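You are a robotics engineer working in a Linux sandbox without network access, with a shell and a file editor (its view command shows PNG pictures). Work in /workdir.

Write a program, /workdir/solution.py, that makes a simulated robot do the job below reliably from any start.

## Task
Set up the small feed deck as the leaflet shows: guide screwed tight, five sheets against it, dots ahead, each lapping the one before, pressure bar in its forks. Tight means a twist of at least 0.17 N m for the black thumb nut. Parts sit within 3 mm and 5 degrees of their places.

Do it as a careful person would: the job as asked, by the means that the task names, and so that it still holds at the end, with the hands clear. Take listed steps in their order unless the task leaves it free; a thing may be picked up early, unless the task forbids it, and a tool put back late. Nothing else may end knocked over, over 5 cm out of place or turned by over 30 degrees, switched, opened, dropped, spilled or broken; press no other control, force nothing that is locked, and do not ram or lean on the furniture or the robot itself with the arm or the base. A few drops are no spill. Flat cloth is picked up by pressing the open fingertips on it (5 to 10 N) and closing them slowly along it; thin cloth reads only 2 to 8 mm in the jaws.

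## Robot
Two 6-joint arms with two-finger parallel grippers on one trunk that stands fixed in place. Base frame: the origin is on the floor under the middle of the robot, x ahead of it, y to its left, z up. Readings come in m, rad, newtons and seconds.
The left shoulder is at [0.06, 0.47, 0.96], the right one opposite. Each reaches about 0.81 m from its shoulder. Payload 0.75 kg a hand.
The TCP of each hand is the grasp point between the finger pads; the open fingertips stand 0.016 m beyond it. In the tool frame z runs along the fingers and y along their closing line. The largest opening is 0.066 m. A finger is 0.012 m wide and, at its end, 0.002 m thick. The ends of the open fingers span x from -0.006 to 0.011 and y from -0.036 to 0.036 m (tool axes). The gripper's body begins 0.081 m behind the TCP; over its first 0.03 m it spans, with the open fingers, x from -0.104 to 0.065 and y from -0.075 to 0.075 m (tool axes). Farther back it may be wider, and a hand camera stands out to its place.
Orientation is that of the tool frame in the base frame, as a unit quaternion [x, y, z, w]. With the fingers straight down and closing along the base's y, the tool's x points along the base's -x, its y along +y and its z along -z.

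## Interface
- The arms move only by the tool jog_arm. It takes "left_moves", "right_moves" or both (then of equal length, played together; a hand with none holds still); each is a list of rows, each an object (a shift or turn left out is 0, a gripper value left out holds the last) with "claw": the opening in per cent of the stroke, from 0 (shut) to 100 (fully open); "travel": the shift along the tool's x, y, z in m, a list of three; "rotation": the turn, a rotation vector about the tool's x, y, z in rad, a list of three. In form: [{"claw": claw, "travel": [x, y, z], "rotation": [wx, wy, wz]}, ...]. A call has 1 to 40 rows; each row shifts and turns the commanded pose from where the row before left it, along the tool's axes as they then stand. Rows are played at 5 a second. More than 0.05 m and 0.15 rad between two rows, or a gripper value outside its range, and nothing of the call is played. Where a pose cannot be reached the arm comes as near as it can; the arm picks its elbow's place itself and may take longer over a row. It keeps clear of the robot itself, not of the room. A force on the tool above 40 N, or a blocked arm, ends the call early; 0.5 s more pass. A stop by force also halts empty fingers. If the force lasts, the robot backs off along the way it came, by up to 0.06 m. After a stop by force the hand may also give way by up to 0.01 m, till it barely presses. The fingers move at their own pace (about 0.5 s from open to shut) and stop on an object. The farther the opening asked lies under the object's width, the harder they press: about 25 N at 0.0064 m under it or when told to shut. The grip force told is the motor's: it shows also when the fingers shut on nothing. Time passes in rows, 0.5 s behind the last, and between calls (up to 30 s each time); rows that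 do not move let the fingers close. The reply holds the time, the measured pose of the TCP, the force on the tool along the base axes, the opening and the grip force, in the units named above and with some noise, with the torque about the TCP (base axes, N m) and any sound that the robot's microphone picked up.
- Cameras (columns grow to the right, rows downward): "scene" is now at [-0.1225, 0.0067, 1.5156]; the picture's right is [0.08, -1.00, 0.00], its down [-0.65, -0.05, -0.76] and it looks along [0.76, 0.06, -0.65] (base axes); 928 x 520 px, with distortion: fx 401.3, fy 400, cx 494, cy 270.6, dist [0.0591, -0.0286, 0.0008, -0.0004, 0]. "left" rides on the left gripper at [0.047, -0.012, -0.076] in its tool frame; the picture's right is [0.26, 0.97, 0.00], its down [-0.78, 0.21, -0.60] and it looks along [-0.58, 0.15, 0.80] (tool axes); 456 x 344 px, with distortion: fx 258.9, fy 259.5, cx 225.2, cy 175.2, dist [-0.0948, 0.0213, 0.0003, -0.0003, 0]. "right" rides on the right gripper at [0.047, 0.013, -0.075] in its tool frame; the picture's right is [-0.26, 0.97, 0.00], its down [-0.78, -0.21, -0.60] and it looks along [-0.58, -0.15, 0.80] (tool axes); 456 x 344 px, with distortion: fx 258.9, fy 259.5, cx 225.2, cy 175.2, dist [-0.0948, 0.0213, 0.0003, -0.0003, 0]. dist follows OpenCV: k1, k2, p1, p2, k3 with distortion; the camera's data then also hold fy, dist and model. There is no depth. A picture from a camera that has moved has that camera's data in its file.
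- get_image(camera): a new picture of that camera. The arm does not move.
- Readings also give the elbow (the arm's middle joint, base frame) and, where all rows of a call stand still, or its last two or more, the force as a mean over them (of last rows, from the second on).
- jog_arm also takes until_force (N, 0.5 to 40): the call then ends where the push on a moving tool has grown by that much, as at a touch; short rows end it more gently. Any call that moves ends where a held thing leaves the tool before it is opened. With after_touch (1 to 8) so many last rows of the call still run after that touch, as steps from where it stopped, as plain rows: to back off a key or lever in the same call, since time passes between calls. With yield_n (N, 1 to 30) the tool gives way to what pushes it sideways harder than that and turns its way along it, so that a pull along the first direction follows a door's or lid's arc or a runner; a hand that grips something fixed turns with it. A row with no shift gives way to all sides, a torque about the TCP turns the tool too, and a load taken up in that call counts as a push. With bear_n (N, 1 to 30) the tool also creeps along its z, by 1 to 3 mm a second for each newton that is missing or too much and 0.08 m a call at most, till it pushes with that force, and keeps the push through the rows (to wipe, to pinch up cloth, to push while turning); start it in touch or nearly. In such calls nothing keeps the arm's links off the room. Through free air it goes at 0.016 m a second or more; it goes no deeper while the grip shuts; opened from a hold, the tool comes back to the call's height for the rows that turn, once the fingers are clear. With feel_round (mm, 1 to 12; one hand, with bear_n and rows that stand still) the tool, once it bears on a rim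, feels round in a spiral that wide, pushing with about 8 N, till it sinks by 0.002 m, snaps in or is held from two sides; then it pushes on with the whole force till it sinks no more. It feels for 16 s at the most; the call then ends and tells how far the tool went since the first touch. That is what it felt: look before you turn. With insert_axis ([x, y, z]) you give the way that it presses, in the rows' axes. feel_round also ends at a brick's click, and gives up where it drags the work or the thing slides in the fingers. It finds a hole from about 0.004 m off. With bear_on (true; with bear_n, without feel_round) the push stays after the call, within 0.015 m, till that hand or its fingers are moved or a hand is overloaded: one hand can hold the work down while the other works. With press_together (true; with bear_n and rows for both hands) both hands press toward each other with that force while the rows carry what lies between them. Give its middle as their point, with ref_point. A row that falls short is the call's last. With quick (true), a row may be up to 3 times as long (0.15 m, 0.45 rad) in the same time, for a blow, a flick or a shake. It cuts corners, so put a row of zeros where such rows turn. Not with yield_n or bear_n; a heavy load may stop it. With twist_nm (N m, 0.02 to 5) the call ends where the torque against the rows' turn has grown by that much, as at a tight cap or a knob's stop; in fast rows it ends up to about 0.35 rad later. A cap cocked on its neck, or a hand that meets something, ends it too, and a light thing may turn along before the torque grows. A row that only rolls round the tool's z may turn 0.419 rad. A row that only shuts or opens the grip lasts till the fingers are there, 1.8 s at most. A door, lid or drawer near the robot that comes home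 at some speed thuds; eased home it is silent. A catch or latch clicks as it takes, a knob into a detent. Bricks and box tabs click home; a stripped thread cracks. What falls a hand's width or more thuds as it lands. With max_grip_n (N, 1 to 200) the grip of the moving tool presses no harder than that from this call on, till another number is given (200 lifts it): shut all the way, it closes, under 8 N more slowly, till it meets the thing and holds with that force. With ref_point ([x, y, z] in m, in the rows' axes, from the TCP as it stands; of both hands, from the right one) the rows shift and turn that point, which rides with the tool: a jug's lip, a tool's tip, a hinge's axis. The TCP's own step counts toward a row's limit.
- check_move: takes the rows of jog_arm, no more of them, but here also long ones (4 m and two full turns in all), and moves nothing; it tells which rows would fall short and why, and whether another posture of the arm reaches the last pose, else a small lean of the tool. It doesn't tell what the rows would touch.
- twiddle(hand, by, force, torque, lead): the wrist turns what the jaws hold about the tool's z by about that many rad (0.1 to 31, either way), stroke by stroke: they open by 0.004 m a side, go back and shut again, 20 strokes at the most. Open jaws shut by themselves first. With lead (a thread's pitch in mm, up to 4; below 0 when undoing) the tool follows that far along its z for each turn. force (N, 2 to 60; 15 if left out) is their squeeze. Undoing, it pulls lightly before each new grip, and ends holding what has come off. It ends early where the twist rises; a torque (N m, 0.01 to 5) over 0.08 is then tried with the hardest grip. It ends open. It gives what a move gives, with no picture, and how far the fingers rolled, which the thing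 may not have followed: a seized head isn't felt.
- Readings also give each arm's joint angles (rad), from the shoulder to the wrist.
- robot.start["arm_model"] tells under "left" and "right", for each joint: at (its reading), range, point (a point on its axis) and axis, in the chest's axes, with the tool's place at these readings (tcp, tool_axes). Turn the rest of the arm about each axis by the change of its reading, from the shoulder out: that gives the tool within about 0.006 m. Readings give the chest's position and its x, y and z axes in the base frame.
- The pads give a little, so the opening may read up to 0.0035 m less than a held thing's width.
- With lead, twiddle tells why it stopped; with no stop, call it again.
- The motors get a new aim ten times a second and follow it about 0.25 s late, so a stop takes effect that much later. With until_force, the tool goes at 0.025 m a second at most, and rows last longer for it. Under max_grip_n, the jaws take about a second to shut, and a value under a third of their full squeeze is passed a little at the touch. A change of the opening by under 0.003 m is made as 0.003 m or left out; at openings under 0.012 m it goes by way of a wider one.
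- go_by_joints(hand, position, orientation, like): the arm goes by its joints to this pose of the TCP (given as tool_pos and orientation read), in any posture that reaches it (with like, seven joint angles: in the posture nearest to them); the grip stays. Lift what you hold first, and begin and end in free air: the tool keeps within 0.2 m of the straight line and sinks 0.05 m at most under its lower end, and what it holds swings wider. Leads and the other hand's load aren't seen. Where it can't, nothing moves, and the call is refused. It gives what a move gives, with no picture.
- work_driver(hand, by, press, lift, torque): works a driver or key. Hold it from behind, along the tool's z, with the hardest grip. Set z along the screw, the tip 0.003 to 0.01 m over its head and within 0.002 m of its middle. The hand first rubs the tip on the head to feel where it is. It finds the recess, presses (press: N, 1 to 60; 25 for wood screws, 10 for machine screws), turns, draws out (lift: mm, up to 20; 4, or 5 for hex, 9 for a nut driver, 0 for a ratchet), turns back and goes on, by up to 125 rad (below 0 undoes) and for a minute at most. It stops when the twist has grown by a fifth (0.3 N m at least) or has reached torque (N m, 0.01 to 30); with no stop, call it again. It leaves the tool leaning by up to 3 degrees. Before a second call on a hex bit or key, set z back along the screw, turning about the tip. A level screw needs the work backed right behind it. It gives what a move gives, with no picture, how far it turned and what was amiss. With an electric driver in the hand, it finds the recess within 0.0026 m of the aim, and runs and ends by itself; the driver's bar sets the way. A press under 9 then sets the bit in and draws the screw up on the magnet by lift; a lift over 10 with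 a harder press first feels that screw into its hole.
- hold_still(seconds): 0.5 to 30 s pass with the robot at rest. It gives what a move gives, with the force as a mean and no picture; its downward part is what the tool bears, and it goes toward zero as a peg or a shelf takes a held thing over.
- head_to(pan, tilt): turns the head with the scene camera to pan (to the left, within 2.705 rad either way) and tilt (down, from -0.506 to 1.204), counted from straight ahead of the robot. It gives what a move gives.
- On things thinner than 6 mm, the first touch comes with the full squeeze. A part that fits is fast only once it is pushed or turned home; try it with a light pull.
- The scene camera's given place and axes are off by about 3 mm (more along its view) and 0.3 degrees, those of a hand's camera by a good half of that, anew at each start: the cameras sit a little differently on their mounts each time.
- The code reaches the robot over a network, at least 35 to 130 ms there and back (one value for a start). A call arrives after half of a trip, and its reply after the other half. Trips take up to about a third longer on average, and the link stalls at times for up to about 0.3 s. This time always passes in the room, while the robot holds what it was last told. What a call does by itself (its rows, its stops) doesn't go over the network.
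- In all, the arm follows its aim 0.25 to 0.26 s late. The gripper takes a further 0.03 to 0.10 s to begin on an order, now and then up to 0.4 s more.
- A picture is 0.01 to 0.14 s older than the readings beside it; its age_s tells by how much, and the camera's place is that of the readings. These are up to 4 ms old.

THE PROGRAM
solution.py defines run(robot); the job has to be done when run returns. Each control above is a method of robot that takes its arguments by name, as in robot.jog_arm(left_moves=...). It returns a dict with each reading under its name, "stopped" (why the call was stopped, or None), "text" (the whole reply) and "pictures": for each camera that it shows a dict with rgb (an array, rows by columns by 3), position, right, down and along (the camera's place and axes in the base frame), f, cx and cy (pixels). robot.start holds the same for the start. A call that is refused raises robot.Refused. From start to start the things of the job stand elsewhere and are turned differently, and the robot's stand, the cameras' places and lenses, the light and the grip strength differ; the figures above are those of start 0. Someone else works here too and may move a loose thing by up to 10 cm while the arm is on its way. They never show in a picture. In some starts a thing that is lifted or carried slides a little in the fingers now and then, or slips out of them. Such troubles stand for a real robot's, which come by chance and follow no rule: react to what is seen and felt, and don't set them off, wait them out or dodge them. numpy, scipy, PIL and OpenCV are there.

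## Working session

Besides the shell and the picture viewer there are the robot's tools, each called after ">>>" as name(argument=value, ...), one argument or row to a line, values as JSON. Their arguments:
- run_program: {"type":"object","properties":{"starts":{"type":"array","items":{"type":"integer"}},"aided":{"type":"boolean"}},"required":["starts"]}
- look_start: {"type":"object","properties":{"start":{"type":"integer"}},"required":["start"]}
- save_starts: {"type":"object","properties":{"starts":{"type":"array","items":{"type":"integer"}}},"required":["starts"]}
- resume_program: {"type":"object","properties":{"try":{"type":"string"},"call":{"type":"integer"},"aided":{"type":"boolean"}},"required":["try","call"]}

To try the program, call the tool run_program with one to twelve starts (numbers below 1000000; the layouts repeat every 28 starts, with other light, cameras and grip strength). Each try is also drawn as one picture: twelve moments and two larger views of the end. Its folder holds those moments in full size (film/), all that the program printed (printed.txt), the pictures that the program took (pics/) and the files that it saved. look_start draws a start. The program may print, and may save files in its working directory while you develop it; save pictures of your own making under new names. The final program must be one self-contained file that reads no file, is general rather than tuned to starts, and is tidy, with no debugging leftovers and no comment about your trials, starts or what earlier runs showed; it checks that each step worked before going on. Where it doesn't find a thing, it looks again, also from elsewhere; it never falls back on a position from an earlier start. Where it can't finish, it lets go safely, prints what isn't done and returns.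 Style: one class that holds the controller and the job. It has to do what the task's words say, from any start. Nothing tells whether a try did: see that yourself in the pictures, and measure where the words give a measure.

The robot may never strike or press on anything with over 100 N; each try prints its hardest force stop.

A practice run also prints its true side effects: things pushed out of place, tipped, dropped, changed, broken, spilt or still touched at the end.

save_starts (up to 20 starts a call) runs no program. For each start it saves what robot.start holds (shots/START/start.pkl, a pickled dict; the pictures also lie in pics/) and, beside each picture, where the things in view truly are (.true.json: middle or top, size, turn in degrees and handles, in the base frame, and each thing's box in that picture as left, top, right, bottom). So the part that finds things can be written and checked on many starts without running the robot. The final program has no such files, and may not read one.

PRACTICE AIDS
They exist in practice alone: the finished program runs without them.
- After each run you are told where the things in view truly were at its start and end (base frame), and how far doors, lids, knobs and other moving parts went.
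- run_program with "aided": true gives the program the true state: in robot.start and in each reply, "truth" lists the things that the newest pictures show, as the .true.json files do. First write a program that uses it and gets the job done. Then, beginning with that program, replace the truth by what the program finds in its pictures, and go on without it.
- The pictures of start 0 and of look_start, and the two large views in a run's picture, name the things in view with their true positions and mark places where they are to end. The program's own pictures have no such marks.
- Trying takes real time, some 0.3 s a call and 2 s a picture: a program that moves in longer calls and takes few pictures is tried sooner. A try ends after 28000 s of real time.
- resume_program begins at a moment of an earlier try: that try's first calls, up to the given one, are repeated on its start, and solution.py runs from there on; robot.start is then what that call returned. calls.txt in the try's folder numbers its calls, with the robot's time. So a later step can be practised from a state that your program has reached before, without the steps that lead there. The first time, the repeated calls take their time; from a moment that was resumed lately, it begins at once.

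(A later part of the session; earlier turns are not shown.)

```bash
cd /workdir && cat core.py shapes.py
```

```text
from types import SimpleNamespace

import cv2
import numpy as np
from scipy.spatial.transform import Rotation

MM = 0.001
UP = np.array([0.0, 0.0, 1.0])


# ---------------------------------------------------------------- poses (4 x 4 matrices)

def turn(vector):
    return Rotation.from_rotvec(vector).as_matrix()


def turn_of(matrix):
    return Rotation.from_matrix(matrix[:3, :3]).as_rotvec()


def about(axis, angle):
    c, s = np.cos(angle), np.sin(angle)
    return np.array({'x': [[1, 0, 0], [0, c, -s], [0, s, c]], 'y': [[c, 0, s], [0, 1, 0], [-s, 0, c]],
                     'z': [[c, -s, 0], [s, c, 0], [0, 0, 1]]}[axis], float)


def frame(position=(0, 0, 0), axes=np.eye(3)):
    pose = np.eye(4)
    pose[:3, :3], pose[:3, 3] = axes, position
    return pose


def inverse(pose):
    return frame(-pose[:3, :3].T @ pose[:3, 3], pose[:3, :3].T)


def carry(pose, points):
    return np.asarray(points) @ pose[:3, :3].T + pose[:3, 3]


def nudged(pose, step, pivot):
    """The pose shifted by step[:3] and turned by step[3:] about a point, all in the outer axes."""
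    axes = turn(step[3:])
    return frame(pivot + step[:3] - axes @ pivot, axes) @ pose


def moves_about(pivot, shifts, turns):
    moves = np.tile(np.eye(4), (len(shifts), 1, 1))
    moves[:, :3, :3] = turn(turns)
    moves[:, :3, 3] = pivot + shifts - moves[:, :3, :3] @ pivot
    return moves


def gap(pose, target):
    """Shift and turn, in the outer axes, that take a pose to a target."""
    return np.r_[target[:3, 3] - pose[:3, 3], turn_of(target[:3, :3] @ pose[:3, :3].T)]


def yaw_of(pose):
    return np.arctan2(pose[1, 0], pose[0, 0])


def unit(vectors):
    return vectors / np.maximum(np.linalg.norm(vectors, axis=-1, keepdims=True), 1e-12)


# ---------------------------------------------------------------- shapes and their edges

def box(x, y, z, stuff):
    low, high = np.sort(np.array([x, y, z], float)).T * MM
    return SimpleNamespace(low=low, high=high, axis=None, stuff=stuff)


def rod(axis, middle, radius, span, stuff):
    """A cylinder along one of the axes; middle holds its other two coordinates."""
    limits = [(m - radius, m + radius) for m in middle]
    limits.insert(axis, span)
    solid = box(*limits, stuff)
    solid.axis = axis
    return solid


def edges_of(solid, eye, spacing):
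    """Points along the edges and the outline of a solid, with their directions."""
    points, tangents = [], []
    size, middle = solid.high - solid.low, (solid.high + solid.low) / 2

    def line(start, axis):
        count = int(size[axis] / spacing + 0.37) + 1
        along = np.eye(3)[axis]
        points.append(start + np.outer(((np.arange(count) + 0.5) / count - 0.5) * size[axis], along))
        tangents.append(np.tile(along, (count, 1)))

    if solid.axis is None:
        for axis in range(3):
            for signs in ((1, 1), (1, -1), (-1, 1), (-1, -1)):
                line(middle + np.insert(signs, axis, 0) * size / 2, axis)
    else:
        u, v, w = np.roll(np.eye(3), -solid.axis - 1, 0)
        radius = size @ u / 2
        count = int(9 * radius / spacing + 0.37) + 8
        angles = np.arange(count)[:, None] * 2 * np.pi / count
        for side in (-0.5, 0.5):
            points.append(middle + side * size * w + radius * (np.cos(angles) * u + np.sin(angles) * v))
            tangents.append(np.cos(angles) * v - np.sin(angles) * u)
        a, b = (eye - middle) @ u, (eye - middle) @ v
        for side in (-1, 1):
            angle = np.arctan2(b, a) + side * np.arccos(min(1.0, radius / max(np.hypot(a, b), 1e-9)))
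            line(middle + radius * (np.cos(angle) * u + np.sin(angle) * v), solid.axis)
    return np.vstack(points), np.vstack(tangents)


def cast(bodies, eye, rays):
    """For each ray the nearest hit: distance, number of the solid, and how much its face looks up."""
    nearest = np.full(len(rays), np.inf)
    which, rise = np.full(len(rays), -1), np.zeros(len(rays))
    number = 0
    for solids, pose in bodies:
        origin, local = carry(inverse(pose), eye), rays @ pose[:3, :3]
        local = np.where(np.abs(local) < 1e-9, 1e-9, local)
        for solid in solids:
            first, second = (solid.low - origin) / local, (solid.high - origin) / local
            enter, leave = np.minimum(first, second), np.maximum(first, second)
            hit = np.flatnonzero((enter.max(1) < np.minimum(leave.min(1), nearest)) & (leave.min(1) > 0))
            enter, leave, ray = enter[hit], leave[hit], local[hit]
            if solid.axis is None:
                near, far = enter.max(1), leave.min(1)
                normal = -np.sign(ray) * (enter == near[:, None])
            else:
                across = 1 - np.eye(3)[solid.axis]
                offset, flat = (origin - (solid.low + solid.high) / 2) * across, ray * across
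                radius = ((solid.high - solid.low) * across).max() / 2
                a, b = (flat ** 2).sum(1), flat @ offset
                root = np.sqrt(np.maximum(b * b - a * (offset @ offset - radius ** 2), 0))
                mantle = (-b - root) / a
                near, far = np.maximum(mantle, enter[:, solid.axis]), np.minimum((root - b) / a, leave[:, solid.axis])
                normal = np.where((near == mantle)[:, None], (offset + near[:, None] * flat) / radius,
                                  -np.sign(ray) * (1 - across))
            real = (near < far) & (near < nearest[hit]) & (near > 0)
            hit = hit[real]
            nearest[hit], which[hit], rise[hit] = near[real], number, normal[real] @ pose[2, :3]
            number += 1
    return nearest, which, rise


def distances(bodies, points):
    """How far each point lies outside the nearest of the bodies; below 0 inside."""
    nearest = np.full(len(points), np.inf)
    for solids, pose in bodies:
        low, high = np.array([s.low for s in solids]), np.array([s.high for s in solids])
        offsets = np.abs(carry(inverse(pose), points)[:, None] - (low + high) / 2)
        across = np.array([np.zeros(3) if s.axis is None else 1 - np.eye(3)[s.axis] for s in solids])
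        beyond = np.where(across > 0, np.linalg.norm(offsets * across, axis=-1, keepdims=True), offsets) - (high - low) / 2
        outside = np.sqrt((np.maximum(beyond, 0) ** 2 * (1 - across / 2)).sum(-1))
        nearest = np.minimum(nearest, (outside + np.minimum(beyond.max(-1), 0)).min(1))
    return nearest


# ---------------------------------------------------------------- pictures

# Two convex pieces that cover a finger: x, distance outward from the pad, z (tool axes, mm).
FINGER = ([(7, 0, 17), (-5, 0, 17), (7, 2, 17), (-5, 2, 17), (27, 0, -47), (25, 19, -45), (-17, 0, -66), (-17, 20, -66)],
          [(25, 2, -43), (25, 27, -43), (30, 2, -50), (30, 27, -50), (24, 2, -62), (24, 27, -62), (-15, 2, -66),
           (-15, 27, -66)])


def make_view(picture, pose=None):
    """A picture with its lens and the camera's pose (x to the right, y down, z ahead)."""
    if pose is None:
        axes = np.array([picture['right'], picture['down'], picture['along']]).T
        pose = frame(picture['position'], Rotation.from_matrix(axes).as_matrix())
    rgb = np.asarray(picture['rgb'], np.float32)
    return SimpleNamespace(rgb=rgb, smooth=cv2.GaussianBlur(rgb, (0, 0), 0.6), pose=pose, hidden=[],
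                           focal=np.array([picture['f'], picture.get('fy', picture['f'])]),
                           centre=np.array([picture['cx'], picture['cy']]),
                           dist=np.asarray(picture.get('dist', np.zeros(5)), float))


def hide_fingers(view, mount, opening):
    """Marks the part of a hand camera's picture that the fingers take up."""
    for piece in FINGER:
        for side in (-1, 1):
            corners = np.array(piece) * MM
            corners[:, 1] = side * (corners[:, 1] + opening / 2)
            local = carry(inverse(mount), corners)
            hull = cv2.convexHull(np.float32(local[:, :2] / np.maximum(local[:, 2:], 0.003)))[:, 0]
            sides = unit(np.roll(hull, -1, 0) - hull)
            outward = np.c_[sides[:, 1], -sides[:, 0]]
            view.hidden.append((outward, (outward * hull).sum(1)))


def lens(view, flat):
    """Pixels of points on the camera's plane z = 1."""
    k1, k2, p1, p2, k3 = view.dist
    x, y = flat[..., 0], flat[..., 1]
    r2 = np.minimum(x * x + y * y, 3.0)
    gain = 1 + r2 * (k1 + r2 * (k2 + r2 * k3))
    bent = np.stack([x * gain + 2 * p1 * x * y + p2 * (r2 + 2 * x * x),
                     y * gain + p1 * (r2 + 2 * y * y) + 2 * p2 * x * y], -1)
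    return bent * view.focal + view.centre


def flatten(view, points):
    local = carry(inverse(view.pose), points)
    return local[..., :2] / np.maximum(local[..., 2:], 1e-4)


def project(view, points):
    return lens(view, flatten(view, points))


def in_sight(view, points, margin=4):
    """Which points lie in the picture and beside the fingers; all in front, where hidden is None."""
    flat = flatten(view, points)
    if view.hidden is None:
        return (flat ** 2).sum(-1) < 2.6
    pixels = lens(view, flat)
    seen = (np.all((pixels > margin) & (pixels < np.array(view.rgb.shape[1::-1]) - 1 - margin), -1)
            & ((flat ** 2).sum(-1) < 2.6))
    for outward, limits in view.hidden:
        seen &= (flat @ outward.T - limits).max(-1) > (margin + 2) / view.focal[0]
    return seen


def covered(view):
    """The pixels that the fingers take up."""
    rows, columns = view.rgb.shape[:2]
    bent = (np.stack(np.meshgrid(np.arange(0, columns, 4), np.arange(0, rows, 4)), -1) + 1.5 - view.centre) / view.focal
    flat = bent / (1 + view.dist[0] * (bent ** 2).sum(-1, keepdims=True))
    mask = np.zeros(flat.shape[:2], bool)
    for outward, limits in view.hidden:
        mask |= (flat @ outward.T - limits).max(-1) < 4 / view.focal[0]
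    return cv2.resize(np.uint8(mask), (columns, rows), interpolation=cv2.INTER_NEAREST) > 0


def sample(image, pixels):
    spots = np.float32(pixels).reshape(len(pixels), -1, 2)
    values = cv2.remap(image, spots[..., 0], spots[..., 1], cv2.INTER_LINEAR, borderMode=cv2.BORDER_REPLICATE)
    return values.reshape(pixels.shape[:-1] + image.shape[2:])


def expected_edges(view, fitted, others, spacing):
    """The edges of some bodies that should show in a view, with the colours on their two sides."""
    eye, bodies = view.pose[:3, 3], fitted + others
    parts, number = [], 0
    for solids, pose in fitted:
        local_eye = carry(inverse(pose), eye)
        for solid in solids:
            points, tangents = edges_of(solid, local_eye, spacing)
            parts.append((carry(pose, points), tangents @ pose[:3, :3].T, np.full(len(points), number),
                          np.arange(len(points))))
            number += 1
    points, tangents, owner, index = (np.concatenate(column) for column in zip(*parts))
    keep = in_sight(view, points)
    points, tangents, owner, index = points[keep], tangents[keep], owner[keep], index[keep]
    rays, distance = unit(points - eye), np.linalg.norm(points - eye, axis=1)
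    across = unit(np.cross(tangents, rays))
    depth, which, rise = (a.reshape(2, -1) for a in cast(
        bodies, eye, np.vstack([rays + across * 0.9 / view.focal[0], rays - across * 0.9 / view.focal[0]])))
    stuffs = np.array([s.stuff for solids, _ in bodies for s in solids] + ['any'])
    shade = np.where(stuffs[which] == 'alu', 0.9, 0.62 + 0.38 * np.clip(rise, 0, 1))
    colours = np.array([COLOURS[stuff] for stuff in stuffs], float)[which] * shade[..., None]
    slack = 8 * distance / view.focal[0]
    keep = (np.any((which == owner) & (np.abs(depth - distance) < slack), 0) & np.all(depth > distance - slack, 0)
            & (np.linalg.norm(np.log(colours[0] / colours[1]), axis=1) > 0.4)
            & (np.linalg.norm(np.cross(tangents, rays), axis=1) > 0.25))
    points, tangents, across = points[keep], tangents[keep], across[keep]
    pixels = project(view, points)
    along = unit(project(view, points + 1e-4 * tangents) - pixels)
    normals = np.c_[-along[:, 1], along[:, 0]]
    normals *= np.sign(((project(view, points + 1e-4 * across) - pixels) * normals).sum(1))[:, None]
    return SimpleNamespace(points=points, pixels=pixels, normals=normals, outer=colours[0][keep],
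                           inner=colours[1][keep], across=across, owner=owner[keep], index=index[keep])


def likeness(ratio, wanted):
    """How well a step in log colour fits the expected one, from 0 to 1."""
    size, wanted_size = np.linalg.norm(ratio, axis=-1), np.linalg.norm(wanted, axis=-1)
    cosine = (ratio * wanted).sum(-1) / np.maximum(size * wanted_size, 1e-6)
    share = size / wanted_size
    return np.clip((cosine - 0.6) / 0.3, 0, 1) * np.clip(np.minimum(2.2 * share - 0.2, 4.5 - share), 0, 1)


def find_edges(view, edges, reach):
    """How far along its normal each expected edge lies in the picture, and how sure that is."""
    steps = np.arange(-reach - 2, reach + 2.1, 0.5)
    along = np.c_[-edges.normals[:, 1], edges.normals[:, 0]]
    lines = edges.pixels[:, None] + steps[:, None] * edges.normals[:, None]
    profile = sum(sample(view.smooth, lines + side * along[:, None]) for side in (-0.8, 0, 0.8)) / 3
    wanted = np.log((edges.outer + 8) / (edges.inner + 8))[:, None]
    fit = likeness(np.log((profile[:, 6:] + 8) / (profile[:, :-6] + 8)), wanted)[:, 1:-1]
    slope = np.einsum('nkc,nc->nk', profile[:, 4:-2] - profile[:, 2:-4], unit(edges.outer - edges.inner))
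    before, here, after = slope[:, :-2], slope[:, 1:-1], slope[:, 2:]
    steps = steps[4:-4]
    score = fit * ((here >= before) & (here > after) & (here > 1.5))
    strength = here * score
    score = score * np.sqrt(np.maximum(strength, 0) / np.maximum(strength.max(1, keepdims=True), 1e-6))
    best = np.argmax(score * (1 - 0.5 * (steps / reach) ** 2), 1)
    pick = np.arange(len(best)), best
    shift = 0.25 * (before[pick] - after[pick]) / np.minimum(before[pick] - 2 * here[pick] + after[pick], -1e-6)
    return steps[best] + np.clip(shift, -0.25, 0.25), score[pick]


def edge_slopes(view, edges, pivot):
    """How each edge moves along its normal when its body is shifted, or turned about a point."""
    pull = np.stack([((project(view, edges.points + 1e-5 * axis) - edges.pixels) * edges.normals).sum(1) / 1e-5
                     for axis in np.eye(3)], 1)
    return np.c_[pull, np.cross(edges.points - pivot, pull)]


def edge_votes(view, edges, moves, width):
    """For each of many moves (4 x 4) of the expected edges, how well the picture agrees, from 0 to 1."""
    few = np.linspace(0, len(edges.points) - 1, min(200, len(edges.points))).astype(int)
    image = np.log(cv2.GaussianBlur(view.rgb, (0, 0), 0.45 * width) + 8)
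    wanted = 0.8 * np.log((edges.outer[few] + 8) / (edges.inner[few] + 8))
    span = edges.across[few] * np.linalg.norm(edges.points[few] - view.pose[:3, 3], axis=1)[:, None] * width / view.focal[0]
    points = np.float32(np.vstack([edges.points[few] + span, edges.points[few] - span]))
    rows, columns = view.rgb.shape[:2]
    free = np.float32(~covered(view))
    votes = []
    for chunk in np.array_split(np.float32(inverse(view.pose) @ moves), 1 + len(moves) // 1000):
        local = points @ chunk[:, :3, :3].transpose(0, 2, 1) + chunk[:, None, :3, 3]
        pixels = lens(view, local[..., :2] / np.maximum(local[..., 2:], 0.01))
        outer, inner = np.split(sample(image, pixels), 2, 1)
        seen = sample(free, pixels) * np.all((pixels > 0) & (pixels < (columns - 1, rows - 1)), -1)
        seen = np.minimum(*np.split(seen, 2, 1))
        agreement = np.clip(1 - np.linalg.norm(outer - inner - wanted, axis=-1) / np.linalg.norm(wanted, axis=1), 0, 1)
        votes.append((agreement * seen).sum(1) / np.maximum(seen.sum(1), 0.7 * len(few)))
    return np.concatenate(votes)


def fit_edges(view, fitted, others, pivot, spread, reaches=(6, 4, 2.5, 2), spacing=3 * MM, step=None, along=False):
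    """The shift and turn about a point that lay the edges of some bodies onto those in the picture.

    spread is the covariance of that step before the picture is taken into account. With along,
    the other bodies move too, as when it is the camera whose pose is in doubt.
    """
    step = np.zeros(6) if step is None else step.copy()
    stiffness = np.linalg.inv(spread)
    result = SimpleNamespace(step=step, spread=spread, share=0.0, count=0, rms=9.0)
    for reach in reaches:
        moved, rest = ([(solids, nudged(pose, step, pivot)) for solids, pose in group] for group in (fitted, others))
        edges = expected_edges(view, moved, rest if along else others, spacing)
        if len(edges.points) < 8:
            return result
        offsets, sureness = find_edges(view, edges, reach)
        slopes = edge_slopes(view, edges, pivot + step[:3])
        change = np.zeros(6)
        for scale in reach * np.array([1.2, 0.9, 0.7, 0.6, 0.5]):
            misses = offsets - slopes @ change
            weights = sureness / (1 + (misses / (0.6 * scale)) ** 2) ** 2
            weights = weights / (0.5 ** 2 * max(1.0, weights.sum() / 40))
            firmness = slopes.T @ (slopes * weights[:, None]) + stiffness
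            change = np.linalg.solve(firmness, slopes.T @ (weights * offsets) - stiffness @ step)
        step = np.r_[step[:3] + change[:3], turn_of(turn(change[3:]) @ turn(step[3:]))]
    misses = offsets - slopes @ change
    good = (sureness > 0.25) & (np.abs(misses) < 1.2)
    return SimpleNamespace(step=step, spread=np.linalg.inv(firmness), share=good.mean(), count=int(good.sum()),
                           rms=np.sqrt(np.mean(misses[good] ** 2)) if good.any() else 9.0,
                           edges=edges, misses=misses, good=good, offsets=offsets)


def search_aim(view, fitted, others, angle):
    """The turn about the camera, up to this angle, that lays some bodies roughly onto the picture."""
    edges = expected_edges(view, fitted, others, 6 * MM)
    if len(edges.points) < 8:
        return np.zeros(3)
    sweeps = [np.arange(-int(angle / pace), int(angle / pace) + 1) * pace for pace in (0.012, 0.012, 0.03)]
    turns = np.stack(np.meshgrid(*sweeps), -1).reshape(-1, 3) @ view.pose[:3, :3].T
    turns = turns[np.linalg.norm(turns, axis=1) < 1.15 * angle]
    votes = edge_votes(view, edges, moves_about(view.pose[:3, 3], np.zeros_like(turns), turns), 3.0)
    return turns[np.argmax(votes * (1 - 0.1 * (turns ** 2).sum(1) / angle ** 2))]


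def search_level(view, solids, pose, ground, span, yaws, width, count=1, taken=()):
    """The likeliest poses of a thing that may have been shifted level by up to span, and turned.

    Its middle lies on none of the bodies in taken.
    """
    origin = pose[:3, 3]
    pace = 1.1 * width * np.linalg.norm(origin - view.pose[:3, 3]) / view.focal[0]
    sweeps = [np.arange(-int(extent / pace), int(extent / pace) + 1) * pace for extent in span]
    shifts = np.stack(np.meshgrid(*sweeps, [0.0]), -1).reshape(-1, 3)
    shifts = shifts[(distances(taken, origin + shifts) > 6 * MM) & (np.abs(flatten(view, origin + shifts)) < 1.3).all(1)]
    bare = SimpleNamespace(**{**vars(view), 'hidden': None})
    found = []
    for yaw in yaws if len(shifts) else ():
        turned = nudged(pose, np.r_[0, 0, 0, 0, 0, yaw], origin)
        edges = expected_edges(bare, [(solids, turned)], ground, 4 * MM)
        if len(edges.points) >= 8:
            votes = edge_votes(view, edges, moves_about(origin, shifts, np.zeros_like(shifts)), width)
            found += [(votes[i], frame(shifts[i]) @ turned) for i in np.argsort(-votes)[:40 * count]]
    picked = []
    for vote, place in sorted(found, key=lambda pair: -pair[0]):
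        if len(picked) < count and all(np.linalg.norm(place[:3, 3] - other[:3, 3]) > 0.022 for other in picked):
            picked.append(place)
    return picked


# ---------------------------------------------------------------- the parts (mm, in their own frames)

# Colours under neutral light; only their ratios count. 'any' makes no edges.
COLOURS = dict(bed=(215, 205, 200), belt=(58, 80, 50), blue=(22, 80, 160), stop=(66, 58, 56), mat=(108, 120, 102),
               steel=(70, 68, 66), red=(195, 60, 55), alu=(160, 155, 150), nut=(42, 40, 40), paper=(236, 225, 205),
               dot=(145, 35, 32), rubber=(75, 42, 32), brass=(170, 128, 50), black=(12, 12, 12), any=(np.nan,) * 3)

# Deck: origin on the board under its middle, x along the feed, y to the left.
BED, BELT, STUD_TOP, FORK_TOP = 37.0, 41.1, 55.0, 75.0
STUDS = ((47.4, 90), (-77.6, 90))
TAILS = tuple(73.1 - 45 * i for i in range(5))
FORK_X = 107.3
DECK = ([box((-115, 141.5), (-117.5, 117.5), (22, BED), 'bed'),
         box((128.4, 138.4), (-115.6, 45.6), (BED, 48.7), 'stop'),
         box((-144.3, -138.7), (-130, 130), (3, 22.8), 'blue'),
         rod(1, (-124, BED - 11), 11, (-117.5, 117.5), 'any')]
        + [box((-122, 128.4), (y - 9.95, y + 9.95), (BED, BELT), 'belt') for y in (32, 0, -60, -92)]
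        + [box((-138.7, 145.2), (side * 117.5, side * 130.2), (3, BED), 'blue') for side in (1, -1)]
        + [box((95.9, 118.6), (side * 112.5, side * 129.5), (BED, FORK_TOP), 'blue') for side in (1, -1)]
        + [rod(2, stud, 2.95, (BED, STUD_TOP), 'steel') for stud in STUDS]
        + [box((x - 0.8, x + 0.8), (-117.5, -110.5), (BED, BED + 0.05), 'red') for x in TAILS])
DECK_BLOCK = [box((-144.3, 145.2), (-130.2, 130.2), (0, BED), 'any')]
BOARD = [box((-175, 385), (-400, 400), (-6, 0), 'mat')]

# Guide: origin under its middle, the wall on its right. On the bed, the wall's shadow blurs its edges.
WALL_Y, WALL_TOP, PLATE = -26.0, 21.0, 3.0
HOLES = ((45, 11.5), (-80, 11.5))
GUIDE = ([box((-109.8, 109.8), (-24.5, 27.4), (0, PLATE), 'alu'), box((-109.8, 109.8), (-27.4, -24.5), (0, WALL_TOP), 'alu')]
         + [rod(2, hole, 3.5, (PLATE, PLATE + 0.05), 'belt') for hole in HOLES])
FITTED_GUIDE = [GUIDE[0], box((-109.8, 109.8), (-27.4, -24.5), (0, WALL_TOP), 'any')]

# Nut: origin in the middle of its underside.
NUT_HEIGHT = 14.0
NUT = [rod(2, (0, 0), 12, (4.3, NUT_HEIGHT), 'nut'), rod(2, (0, 0), 7, (0, 4.3), 'nut'),
       rod(2, (0, 0), 3.35, (NUT_HEIGHT, NUT_HEIGHT + 0.05), 'black')]

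# Sheet: origin in the middle of its underside, x along it, the dots on its left.
SHEET_THICKNESS, SHEET_HALF_WIDTH = 2.6, 27.2
SHEET = ([box((-80.2, 80.2), (-SHEET_HALF_WIDTH, SHEET_HALF_WIDTH), (0, SHEET_THICKNESS), 'paper')]
         + [rod(2, (x, 17), 4.1, (SHEET_THICKNESS, SHEET_THICKNESS + 0.05), 'dot') for x in (-57, -19, 19, 57)])

# Bar: origin in the middle of its shaft, x along it toward the short end.
BAR = ([rod(0, (0, 0), 4, (-122, 122), 'steel')]
       + [rod(0, (0, 0), 21.5, (x - 5, x + 5), 'rubber') for x in (0, 60)]
       + [rod(0, (0, 0), 8, (x - 9, x + 9), 'brass') for x in (0, 60)])

# The room: about how high the board lies, and the plate that the arms stand on (base frame, m).
TABLE_HEIGHT = 0.74
PLATE_FRONT, PLATE_TOP = 0.185, 0.835
ARM_PLATE = [box((-300, 1000 * PLATE_FRONT), (-610, 610), (780, 1000 * PLATE_TOP), 'any')]

# Leaflet: it leans back from this pose in the deck's frame.
LEAFLET = [box((0, 20), (-212, 212), (0, 330), 'any')], frame([0.182, 0, 0], about('y', 0.63))

# A hand as the other hand's camera sees it (tool axes); the fingers are added for their opening.
HAND = [box((-32, 32), (-62, 62), (-112, -62), 'any'), box((-30, 65), (-36, 36), (-210, -62), 'any'),
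        box((-104, -30), (-22, 22), (-150, -81), 'any')]

# Where the parts belong on the deck (mm), how much thread a nut runs down, and twists for it (N m).
SHEET_Y, SHEET_STEP = -29.8, 45.0
THREAD, SNUG, TIGHT = 6.3, 0.13, 0.18
STAGING_COST = 4.0
```

```bash
cd /workdir && cat arm.py kinds.py job1.py
```

```text
# ---------------------------------------------------------------- the arms

DOWN = np.diag([-1.0, 1.0, -1.0])
FULL_OPENING = 0.066
PAD = np.array([2, 0, 10]) * MM
WRIST_REACH = 0.594
JOINT_LOW = np.array([-3.0, -1.75, 0.3, -2.0, 0.25, -2.95])
JOINT_HIGH = np.array([3.0, 1.19, 2.95, 2.0, 2.12, 2.95])
JOINT_PLAY = np.array([0.0045, 0.011, 0.0075, 0.003, 0.003, 0.008])
SAG = np.array([0, -0.02, -0.006, 0, 0, 0])
JOINT_LEVER = np.array([0.5, 0.55, 0.35, 0.2, 0.2, 0.06])

# Lines on the outline of an open finger (tool axes, mm): for the one farther from the camera, and the nearer one.
OUTLINE = (((-2.86, 33, 12), (-14.17, 33, -42)), ((0, 33, 16.42), (7, 33, 16.41)), ((9.3, 33.24, 13), (17.2, 48.86, -25))), \
          (((-1.62, 33, 12), (-6.46, 33, -42)), ((0, 33, 15.39), (7, 33, 15.05)), ((9.3, 34.63, 13), (17.2, 50.14, -25)))


def shoulder_of(side):
    return np.array([0.06, -0.47 * side, 0.96])


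def forward(side, joints):
    """The tool's pose at these joint angles, and how it shifts and turns with each of them."""
    shoulder = shoulder_of(side)
    upper = about('z', side * joints[0]) @ about('y', joints[1])
    fore = upper @ about('y', joints[2])
    rolled = fore @ about('z', side * joints[3])
    hand = rolled @ about('y', joints[4]) @ about('z', side * joints[5])
    elbow = shoulder + upper @ [0.06, 0, 0.3]
    wrist = elbow + 0.3 * fore[:, 2]
    tool = wrist + 0.2 * hand[:, 2]
    axes = np.array([side * UP, upper[:, 1], upper[:, 1], side * fore[:, 2], rolled[:, 1], side * hand[:, 2]])
    levers = tool - np.array([shoulder, shoulder, elbow, wrist, wrist, wrist])
    return frame(tool, hand), np.c_[np.cross(axes, levers), axes].T


def wrist_of(side, pose):
    return pose[:3, 3] - 0.2 * pose[:3, 2] - shoulder_of(side)


def joints_for(side, pose):
    wrist, upper, crank = wrist_of(side, pose), np.hypot(0.3, 0.06), np.arctan2(0.06, 0.3)
    heading = np.arctan2(wrist[1], wrist[0])
    bend = np.arccos(np.clip((wrist @ wrist - upper ** 2 - 0.09) / (0.6 * upper), -1, 1))
    lean = np.arctan2(np.hypot(*wrist[:2]), wrist[2]) - np.arctan2(0.3 * np.sin(bend), upper + 0.3 * np.cos(bend))
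    hand = (about('z', heading) @ about('y', lean + bend)).T @ pose[:3, :3]
    return np.array([side * heading, lean - crank, bend + crank, side * np.arctan2(hand[1, 2], hand[0, 2]),
                     np.arccos(np.clip(hand[2, 2], -1, 1)), side * np.arctan2(hand[2, 1], -hand[2, 0])])


def reachable(side, pose, limit=WRIST_REACH):
    if np.linalg.norm(wrist_of(side, pose)) > limit:
        return False
    joints = joints_for(side, pose)
    return bool(np.all((joints > JOINT_LOW) & (joints < JOINT_HIGH)))


def drawn_in(side, pose, limit=WRIST_REACH):
    """The pose, moved level toward the shoulder as far as needed to reach it."""
    wrist = wrist_of(side, pose)
    excess = np.hypot(*wrist[:2]) - np.sqrt(limit ** 2 - wrist[2] ** 2)
    return shifted(pose, -max(excess, 0) * unit(wrist * [1, 1, 0]))


def shifted(pose, shift):
    return frame(shift) @ pose


def tool_axes(heading, pitch=0.0, roll=0.0):
    """Fingers down, then pitched ahead and rolled to the left, for a hand that faces this heading."""
    return about('z', heading) @ about('x', roll) @ about('y', -pitch) @ DOWN


def between(start, end, pace, turn_pace=0.12):
    """Poses at even steps on the straight way to the end."""
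    step = gap(start, end)
    count = int(max(np.linalg.norm(step[:3]) / pace, np.linalg.norm(step[3:]) / turn_pace)) + 1
    return [nudged(start, step * (i + 1) / count, start[:3, 3]) for i in range(count)]


def hand_points(opening):
    """Points on the hand (tool axes), and how far each should keep from things."""
    points = []
    for z in (16, 12, 8, 3, -3, -10, -18, -28, -38, -48, -58, -66):
        back, front = np.interp(-z, (-16, 66), (-5, -17)), np.interp(-z, (-16, 25, 50, 66), (9, 18, 30, 24))
        thickness = np.interp(-z, (-16, 25, 45), (2, 16, 27))
        points += [(x, side * (opening / MM / 2 + y), z) for x in (back, (back + front) / 2, front)
                   for y in (0, thickness) for side in (-1, 1)]
    points += [(x, y, z) for x in (-30, 0, 30) for y in np.arange(-75, 76, 15) for z in (-81, -100)]
    points += [(x, y, z) for x in (-104, -70, 48, 65) for y in (-30, -10, 10, 30) for z in (-81, -111)]
    points += [(x, y, z) for x in (-35, 35) for y in (-35, 35) for z in (-140, -170, -200)]
    points = np.array(points) * MM
    return points, np.interp(-points[:, 2], (-0.016, 0.02, 0.08), (0.8 * MM, 3 * MM, 6 * MM))


def hand_solids(opening):
    """Boxes round the hand and its fingers."""
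    half = opening / MM / 2
    steps = (((-6, 12), 5, (4, 17)), ((-8, 15), 10, (-10, 4)), ((-11, 20), 17, (-25, -10)), ((-18, 31), 28, (-66, -25)))
    return HAND + [box(x, (side * half, side * (half + thickness)), z, 'any') for x, thickness, z in steps for side in (-1, 1)]


def grip_at(x, y, floor, heading, pitch):
    """The tool's pose with the pads at a place (mm) and the fingertips down to a level; angles in degrees."""
    axes = tool_axes(np.radians(heading), np.radians(pitch))
    height = floor + 6 * abs(axes[2, 2]) + 7 * abs(axes[2, 0])
    return frame(np.array([x, y, height]) * MM - axes @ PAD, axes)


def outline_edges(view, tool, near_side):
    """The open fingers' outline as expected edges."""
    points, pixels, normals = [], [], []
    for side in (-1, 1):
        middle = project(view, carry(tool, np.array([5, 36 * side, -5]) * MM))
        for ends, count in zip(OUTLINE[int(side == near_side)], (16, 5, 12)):
            line = carry(tool, np.linspace(*np.array(ends) * [1, side, 1] * MM, count))
            spots = project(view, line)
            normal = unit(np.gradient(spots, axis=0))[:, ::-1] * [-1, 1]
            points.append(line), pixels.append(spots)
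            normals.append(normal * np.sign(((spots - middle) * normal).sum()))
    shade = np.ones((sum(map(len, points)), 3))
    return SimpleNamespace(points=np.vstack(points), pixels=np.vstack(pixels), normals=np.vstack(normals),
                           outer=110 * shade, inner=30 * shade)


def mount_from_fingers(views, mount):
    """Where the camera truly sits on the tool, from pictures that show the open fingers."""
    mount = mount.copy()
    for reach in (14, 10, 6, 4, 3, 2):
        firmness, pull = np.eye(3) / (3 * MM) ** 2, np.zeros(3)
        for view in views:
            view = SimpleNamespace(**{**vars(view), 'pose': mount})
            edges = outline_edges(view, np.eye(4), np.sign(mount[1, 3]))
            offsets, sureness = find_edges(view, edges, reach)
            slopes = edge_slopes(view, edges, np.zeros(3))[:, :3]
            weights = sureness / (1 + (offsets / (0.5 * reach)) ** 2) ** 2 * (edges.pixels[:, 1] < len(view.rgb) - 5)
            firmness += slopes.T @ (slopes * weights[:, None])
            pull += slopes.T @ (weights * offsets)
        mount[:3, 3] -= np.linalg.solve(firmness, pull)
    return mount


# ---------------------------------------------------------------- how each kind of part is held and put down

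def spread_of(level, height, tilt, yaw):
    """Covariance of a pose from its likely errors in mm and degrees."""
    return np.diag(np.r_[np.array([level, level, height]) * MM, np.radians([tilt, tilt, yaw])] ** 2)


def pose_at(x, y, z, yaw=0.0):
    """A level pose from mm and degrees."""
    return frame(np.array([x, y, z]) * MM, about('z', np.radians(yaw)))


def turned_ways(axis, degrees, price):
    """Turns of a part about one of its own axes, each with its cost."""
    return [(price * (angle / 45) ** 2, frame(axes=about(axis, np.radians(angle)))) for angle in degrees]


def raised_ways(lifts, rolls):
    """Poses from which a sheet may be let go: lifted a little, and with its front edge tipped up."""
    rear = np.array([0, -SHEET_HALF_WIDTH * MM, 0])
    return [(lift / 8 + (roll / 13) ** 2, nudged(np.eye(4), np.r_[0, 0, lift * MM, np.radians(roll), 0, 0], rear))
            for lift in lifts for roll in rolls]


# grips: where the tool may hold the part; ways and releases: how else the part may be posed at its pick and its
# place; stages: where on the deck it may be put down between two grips; play: how it may sit in the fingers.
AS_IT_IS = turned_ways('z', [0], 0)
ANY_HEADING = turned_ways('z', range(-135, 136, 15), 0.02)
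BAR_LYING = frame([0, 0, 22 * MM], about('y', -0.044))
KINDS = SimpleNamespace(
    guide=SimpleNamespace(
        name='guide', solids=GUIDE, lying=pose_at(0, 0, 0.5), round=False,
        width=3 * MM, opening=26 * MM, release=20 * MM, force=200, play=(1, 0.5, 0.6, 3, 1, 0.7),
        grips=[((pitch / 35) ** 2 + (x / 25) ** 2, grip_at(x, WALL_Y, PLATE + 3, 0, pitch))
               for x in (0, -15, -30) for pitch in (0, 10, 20, 30, 38, 45, -12, -25)],
        ways=AS_IT_IS, releases=AS_IT_IS, stages=[pose_at(-5, y, BELT) for y in (-30, 16, -76)]),
    nut=SimpleNamespace(
        name='nut', solids=NUT, lying=pose_at(0, 0, 0.5), round=True,
        width=24.2 * MM, opening=40 * MM, release=34 * MM, force=200, play=(1.5, 0.5, 0.4, 0.3, 0.5, 0.3),
        grips=[((pitch / 22) ** 2, grip_at(1, 0, 3.5, 0, pitch)) for pitch in (0, 10, 20, 28, 35, 42, 48, -15, -30)],
        ways=ANY_HEADING, releases=ANY_HEADING, stages=[pose_at(-90, y, BELT) for y in (32, 0, -60, -92)]),
    sheet=SimpleNamespace(
        name='sheet', solids=SHEET, lying=pose_at(0, 0, 9.4), round=False,
        width=54.4 * MM, opening=FULL_OPENING, release=60 * MM, force=8, play=(2, 1, 1.5, 1, 2, 1),
        grips=[((pitch / 40) ** 2 + (x / 35) ** 2, grip_at(x * way, 0, -2.5, 90 - 90 * way, pitch))
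               for way in (1, -1) for x in (0, -10, -28, -45, -66, 10, 28) for pitch in (0, 12, 22, 32, 40, -15)],
        ways=AS_IT_IS, releases=raised_ways((2, 4.5, 7, 10), (0, 5, 10, 15, 20)),
        stages=[pose_at(x, y, BELT, -90) for x in (-100, -55) for y in (-36, -45)]),
    bar=SimpleNamespace(
        name='bar', solids=BAR, lying=BAR_LYING, round=False,
        width=8 * MM, opening=24 * MM, release=20 * MM, force=200, play=(2, 0.5, 1.5, 0.3, 3, 0.7),
        grips=[((pitch / 30) ** 2 + abs(x - 30) / 100, grip_at(x + 0.25 * pitch, 0, -9, 0, pitch))
               for x in (30, -28) for pitch in (0, 10, 20, -10, -20, -28)],
        ways=turned_ways('x', (0, 15, -15, 30, -30), 2), releases=turned_ways('x', range(-48, 49, 8), 1.5),
        stages=[pose_at(-40, y, 0) @ BAR_LYING for y in (-230, -290)]))
GUIDE_PLACE, BAR_PLACE = pose_at(2.4, 78.5, BED), pose_at(FORK_X, 0, 66, -90)


# ---------------------------------------------------------------- what the readings miss

# The error of an arm: its joints' offsets, a shift and turn of its base, a shift of the tool,
# and a shift and turn that hold only near the present posture.
ERROR_SIZES = np.array([0.012, 0.015, 0.015, 0.05, 0.05, 0.05] + [0.007] * 3 + [0.005] * 3 + [0.001] * 3
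                       + [0.0007] * 3 + [0.003] * 3)


def error_slopes(pose):
    """How the errors other than the joints' shift and turn the tool."""
    eye, zero = np.eye(3), np.zeros((3, 3))
    lever = np.cross(eye, pose[:3, 3] - [0.45, 0, 0.78]).T
    return np.block([[eye, lever, pose[:3, :3], eye, zero], [zero, eye, zero, zero, eye]])


def true_of(arm, read):
    pose, _ = forward(arm.side, joints_for(arm.side, read) + arm.error[:6])
    return nudged(pose, error_slopes(pose) @ arm.error[6:], pose[:3, 3])


def joints_to(arm, target):
    """The joint readings at which the tool truly stands at the target, or as near as it reaches."""
    pose = nudged(target, -error_slopes(target) @ arm.error[6:], target[:3, 3])
    return joints_for(arm.side, drawn_in(arm.side, pose, WRIST_REACH + 0.005)) - arm.error[:6]


class FeedDeckJob:
    """Controls both arms and sets up the feed deck."""

    def __init__(self, robot):
        self.robot = robot
        self.arms = [self.new_arm('left', -1), self.new_arm('right', 1)]
        self.deck = None
        self.parts = []

    def new_arm(self, name, side):
        start = self.robot.start
        read = self.reading(start, name)
        mount = inverse(read) @ make_view(start['pictures'][name]).pose
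        return SimpleNamespace(name=name, side=side, read=read, aim=read, tool=read, given_mount=mount, mount=mount,
                               width=start[name + '_gripper_width'], angles=start[name + '_joint angles'],
                               parked=False, aim_known=False, held=None, grip=None, origin=None, lead=np.zeros(6),
                               error=np.zeros(len(ERROR_SIZES)), doubt=np.diag(ERROR_SIZES ** 2))

    # ------------------------------------------------------------ readings

    @staticmethod
    def reading(reply, name):
        return frame(reply[name + '_tool_pos'], Rotation.from_quat(reply[name + '_orientation']).as_matrix())

    def note(self, arm, read):
        """Takes in a new reading of the tool's pose; what was known only of the old posture fades."""
        step = gap(arm.read, read)
        fade = np.ones(len(ERROR_SIZES))
        fade[-6:] = np.exp(-(np.linalg.norm(step[:3]) + 0.2 * np.linalg.norm(step[3:])) / 0.2)
        arm.error = arm.error * fade
        arm.doubt = arm.doubt * np.outer(fade, fade) + np.diag((1 - fade ** 2) * ERROR_SIZES ** 2)
        arm.read, arm.tool = read, true_of(arm, read)
        if arm.held:
            arm.held.pose = arm.tool @ inverse(arm.grip)

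    def take_in(self, arm, reply):
        self.note(arm, self.reading(reply, arm.name))
        arm.width, arm.angles = reply[arm.name + '_gripper_width'], reply[arm.name + '_joint angles']
        return reply

    @staticmethod
    def holds(arm, kind):
        return max(kind.width - 0.0045, 0.0008) < arm.width < kind.width + 0.004

    # ------------------------------------------------------------ moving

    def play(self, arm, aims, **options):
        """Takes the commanded pose through these poses; a number among them is an opening."""
        rows = []
        for aim in aims:
            if np.isscalar(aim):
                rows.append({'claw': float(np.clip(100 * aim / FULL_OPENING, 0, 100))})
                continue
            for pose in between(arm.aim, aim, 0.049, 0.148):
                step = inverse(arm.aim) @ pose
                rows.append({'travel': step[:3, 3].tolist(), 'rotation': turn_of(step).tolist()})
                arm.aim = pose
        for first in range(0, len(rows), 40):
            reply = self.take_in(arm, self.robot.jog_arm(**{arm.name + '_moves': rows[first:first + 40]}, **options))
            if reply['stopped']:
                arm.aim, arm.lead, arm.aim_known = arm.read, np.zeros(6), False
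                break
        if arm.held and not self.holds(arm, arm.held.kind):
            part, arm.held = arm.held, None
            part.lost = True
            raise RuntimeError('the %s slipped out of the fingers' % part.kind.name)
        return reply

    def renew_aim(self, arm):
        """Sets the commanded pose anew, since a stop leaves it known only roughly. Needs free air."""
        aim = forward(arm.side, joints_for(arm.side, arm.read) + SAG)[0]
        try:
            self.take_in(arm, self.robot.go_by_joints(
                hand=arm.name, position=aim[:3, 3].tolist(), like=list(arm.angles),
                orientation=Rotation.from_matrix(aim[:3, :3]).as_quat().tolist()))
        except self.robot.Refused:
            return
        arm.aim, arm.lead, arm.aim_known = aim, SAG, True

    def steer(self, arm, path, **options):
        """Goes through joint readings, leading each joint by the play that its friction gives it."""
        arm.parked = False
        start = joints = joints_for(arm.side, arm.read)
        way, aims = np.zeros(6), []
        for wanted in path:
            if not np.isscalar(wanted):
                moving = np.abs(wanted - joints) * JOINT_LEVER > 0.3 * MM
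                way, joints = np.where(moving, np.sign(wanted - joints), way), np.where(moving, wanted, joints)
                wanted = forward(arm.side, wanted + arm.lead + way * JOINT_PLAY)[0]
            aims.append(wanted)
        return self.play(arm, aims, **options), start, way

    def glide(self, arm, path, **options):
        """Steers through free air, and learns where the middle of each joint's play now lies."""
        reply, start, way = self.steer(arm, path, **options)
        if reply['stopped']:
            raise RuntimeError('the %s arm was stopped: %s' % (arm.name, reply['stopped']))
        joints = joints_for(arm.side, arm.read)
        off = joints_for(arm.side, arm.aim) - joints - arm.lead
        slid = np.clip(way * (joints - start) / JOINT_PLAY - 0.2, 0, 0.8)
        arm.lead = arm.lead + np.where(np.abs(off) > JOINT_PLAY, 0.8 * (off - np.sign(off) * JOINT_PLAY),
                                       slid * (off - way * JOINT_PLAY))
        return reply

    def follow(self, arm, poses, **options):
        return self.glide(arm, [pose if np.isscalar(pose) else joints_to(arm, pose) for pose in poses], **options)

    def go(self, arm, target, pace=0.035, **options):
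        return self.follow(arm, between(arm.tool, target, pace), **options)

    def correction(self, arm, target, weights):
        """Joint readings that mend the tool's error with little movement of the stiffest joints."""
        joints = joints_for(arm.side, arm.read)
        slopes = forward(arm.side, joints)[1] * weights[:, None]
        miss, cost = gap(arm.tool, target) * weights, (8 * JOINT_PLAY * JOINT_LEVER) ** 2
        step = np.linalg.solve(slopes.T @ slopes + np.diag(cost), slopes.T @ miss)
        cost = np.where(np.abs(step) * JOINT_LEVER > 0.4 * MM, cost, 1e3)
        return joints + np.linalg.solve(slopes.T @ slopes + np.diag(cost), slopes.T @ miss)

    def settle(self, arm, target, level=0.7, height=1.0, yaw=1.0, tries=8):
        """Corrects the tool's pose till it is within these limits (mm and degrees) of the target."""
        weights = 0.7 * MM / np.r_[np.array([level, level, height]) * MM, np.radians([1.2, 1.2, yaw])]
        for attempt in range(tries + 1):
            miss = gap(arm.tool, target) * weights / (0.7 * MM)
            if max(np.hypot(*miss[:2]), abs(miss[2]), np.hypot(*miss[3:5]), abs(miss[5])) < 1 + 0.06 * attempt:
                return True
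            if attempt < tries:
                self.glide(arm, [self.correction(arm, target, weights)])
        return False

    def stir(self, arm, radius, twist, turns=3):
        """Circles the tool level from the wrist, out to a radius and back, while it twists to and fro."""
        joints = joints_for(arm.side, arm.read)
        slopes = forward(arm.side, joints)[1][[0, 1, 5], 3:]
        shares = np.linspace(0, 1, 9 * turns + 1)[1:]
        reach, angles = radius * np.abs(np.sin(np.pi * shares)) ** 0.7, 2 * np.pi * turns * shares
        steps = np.c_[reach * np.cos(angles), reach * np.sin(angles), twist * np.sin(1.67 * angles)]
        steps[-1] = 0
        self.steer(arm, [joints + np.r_[0, 0, 0, np.linalg.solve(slopes, step)] for step in steps])

    def travel(self, arm, target):
        """Goes up, across and down to a pose, with the other arm out of the way."""
        for other in self.arms:
            if other is not arm and not other.parked:
                self.park(other)
        self.cross(arm, target)

    def route(self, arm, target, height):
        """The poses of a way up, across at this height or above, and down."""
        stops = [shifted(pose, UP * max(self.ground() + height - pose[2, 3], 0)) for pose in (arm.tool, target)]
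        if np.linalg.norm(gap(*stops)[3:]) > 2.0:
            middle = forward(arm.side, sum(joints_for(arm.side, pose) for pose in stops) / 2)[0]
            stops.insert(1, frame((stops[0][:3, 3] + stops[1][:3, 3]) / 2, middle[:3, :3]))
        across = [pose for start, end in zip(stops, stops[1:]) for pose in between(start, end, 0.03)]
        return between(arm.tool, stops[0], 0.025), [stops[0]] + across, between(stops[-1], target, 0.025)

    def cross(self, arm, target):
        """Goes up, across and down to a pose; what the hand holds is carried no higher than it must be."""
        step, heights, points = gap(arm.tool, target), [0.125], hand_points(arm.width)[0]
        if np.linalg.norm(step[:2]) < 0.015 and np.linalg.norm(step[3:]) < 0.15:
            heights = [0.0]
        elif arm.held:
            outline = np.vstack([edges_of(solid, UP, 15 * MM)[0] for solid in arm.held.solids])
            heights, points = np.arange(0.06, 0.16, 0.012), np.vstack([points, carry(inverse(arm.grip), outline)])
        for height in heights:
            up, across, down = self.route(arm, target, height)
            if all(distances(self.obstacles(arm.held), carry(pose, points)).min() > 0.016 for pose in across):
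                break
        if not arm.aim_known:
            self.follow(arm, up)
            self.renew_aim(arm)
            up = []
        self.follow(arm, up + across + down)

    def park(self, arm):
        self.cross(arm, frame([0.3, -0.52 * arm.side, 1.08], DOWN))
        arm.parked = True

    def ground(self):
        return TABLE_HEIGHT if self.deck is None else self.deck[2, 3]

    # ------------------------------------------------------------ looking

    def look(self, arm):
        """A picture from the hand's camera, with the pose that this camera truly has."""
        view = make_view(self.robot.get_image(camera=arm.name)['pictures'][arm.name])
        self.note(arm, view.pose @ inverse(arm.given_mount))
        view.pose = arm.tool @ arm.mount
        hide_fingers(view, arm.mount, arm.width)
        return view

    def bodies(self, but=None):
        """The board and the parts whose places are known."""
        return [(BOARD, self.deck)] + [(part.solids, part.pose) for part in self.parts if part is not but and not part.lost]

    def obstacles(self, but=None):
        if self.deck is None:
            return []
        return [(DECK, self.deck), (LEAFLET[0], self.deck @ LEAFLET[1]), (ARM_PLATE, np.eye(4))] + self.bodies(but)

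    def other_hand(self, arm):
        return [(hand_solids(other.width), other.tool) for other in self.arms if other is not arm and not other.parked]

    def locate_hand(self, arm, view):
        """Corrects the arm's errors by how the deck lies in a picture of its camera."""
        pivot, deck, others = arm.tool[:3, 3], [(DECK, self.deck)], self.bodies() + self.other_hand(arm)
        slopes = np.c_[forward(arm.side, joints_for(arm.side, arm.tool))[1], error_slopes(arm.tool)]
        spread = slopes @ arm.doubt @ slopes.T
        angle = np.sqrt(np.trace(spread[3:, 3:]))
        step, reaches = np.zeros(6), (7, 4, 2.5, 2)
        if angle > 0.015:
            aim = search_aim(view, deck, others, min(3 * angle, 0.15))
            step, reaches = np.r_[np.cross(aim, pivot - view.pose[:3, 3]), aim], (12, 10, 8, 6, 4, 2.5, 2)
        fit = fit_edges(view, deck, others, pivot, spread, reaches, step=step, along=True)
        if fit.share < 0.45 or fit.count < 40:
            return False
        gain = arm.doubt @ slopes.T @ np.linalg.inv(spread)
        wanted, before = inverse(nudged(np.eye(4), fit.step, pivot)) @ arm.tool, arm.error
        for _ in range(3):
            arm.error = before + gain @ (gap(true_of(arm, arm.read), wanted) + slopes @ (arm.error - before))
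        arm.doubt = arm.doubt - gain @ (spread - fit.spread) @ gain.T
        self.note(arm, arm.read)
        view.pose = arm.tool @ arm.mount
        return True

    def viewpoint(self, arm, point, height, swing=0.0, pitch=0.0, roll=0.0):
        """A pose with the tool this high over the board from which the hand's camera sees a point."""
        way = point - shoulder_of(arm.side)
        axes = tool_axes(np.arctan2(way[1], way[0]) + swing, pitch, roll)
        along, offset = axes @ arm.mount[:3, 2], axes @ arm.mount[:3, 3]
        eye = point + along * (self.ground() + height + offset[2] - point[2]) / along[2]
        pose = drawn_in(arm.side, frame(eye - offset, axes), WRIST_REACH - 0.01)
        return shifted(pose, UP * max(PLATE_TOP + 0.05 - pose[2, 3], 0) * (pose[0, 3] < PLATE_FRONT + 0.13))

    def calibrate(self, arm):
        """Learns where the camera sits on the hand, and how the arm's readings err, from views of the deck."""
        shots, mounts = [], [arm.given_mount]
        middle = carry(self.deck, [0.01, 0, BED * MM])
        for height, swing, pitch, roll in ((0.2, 0, 0, 0), (0.14, 0.5, 0.3, 0), (0.16, -0.5, -0.1, 0.15), (0.14, 0, 0.2, -0.25)):
            self.travel(arm, self.viewpoint(arm, middle, height, swing * arm.side, pitch, roll * arm.side))
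            self.take_in(arm, self.robot.hold_still(seconds=0.5))
            shots.append(make_view(self.robot.get_image(camera=arm.name)['pictures'][arm.name]))
            mounts.append(inverse(arm.read) @ shots[-1].pose)
        arm.given_mount = nudged(mounts[0], np.mean([gap(mounts[0], mount) for mount in mounts], 0), mounts[0][:3, 3])
        arm.mount = mount_from_fingers(shots, arm.given_mount)
        seen = 0
        for view in shots:
            self.note(arm, view.pose @ inverse(arm.given_mount))
            view.pose = arm.tool @ arm.mount
            hide_fingers(view, arm.mount, arm.width)
            seen += self.locate_hand(arm, view)
        return seen >= 3

    def overview(self, pan=0.0, tilt=0.95):
        """A picture from the head with both arms out of the way."""
        for arm in self.arms:
            if not arm.parked:
                self.park(arm)
        self.robot.head_to(pan=pan, tilt=tilt)
        return make_view(self.robot.get_image(camera='scene')['pictures']['scene'])

    def find_deck(self, view):
        guess = frame([0.48, 0, TABLE_HEIGHT])
        best = None
        for pose in search_level(view, DECK, guess, [], (0.2, 0.3), np.radians([0, -5, 5, -10, 10]), 2.0, 3):
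            fit = fit_edges(view, [(DECK, pose)], [(BOARD, pose)], pose[:3, 3], spread_of(20, 15, 0.2, 4),
                            (5, 4, 3, 2, 2), 6 * MM, along=True)
            if fit.share > 0.45 and (best is None or fit.count > best[0]):
                best = fit.count, nudged(pose, fit.step, pose[:3, 3])
        if best:
            self.deck = frame(best[1][:3, 3], about('z', yaw_of(best[1])))
        return bool(best)
```

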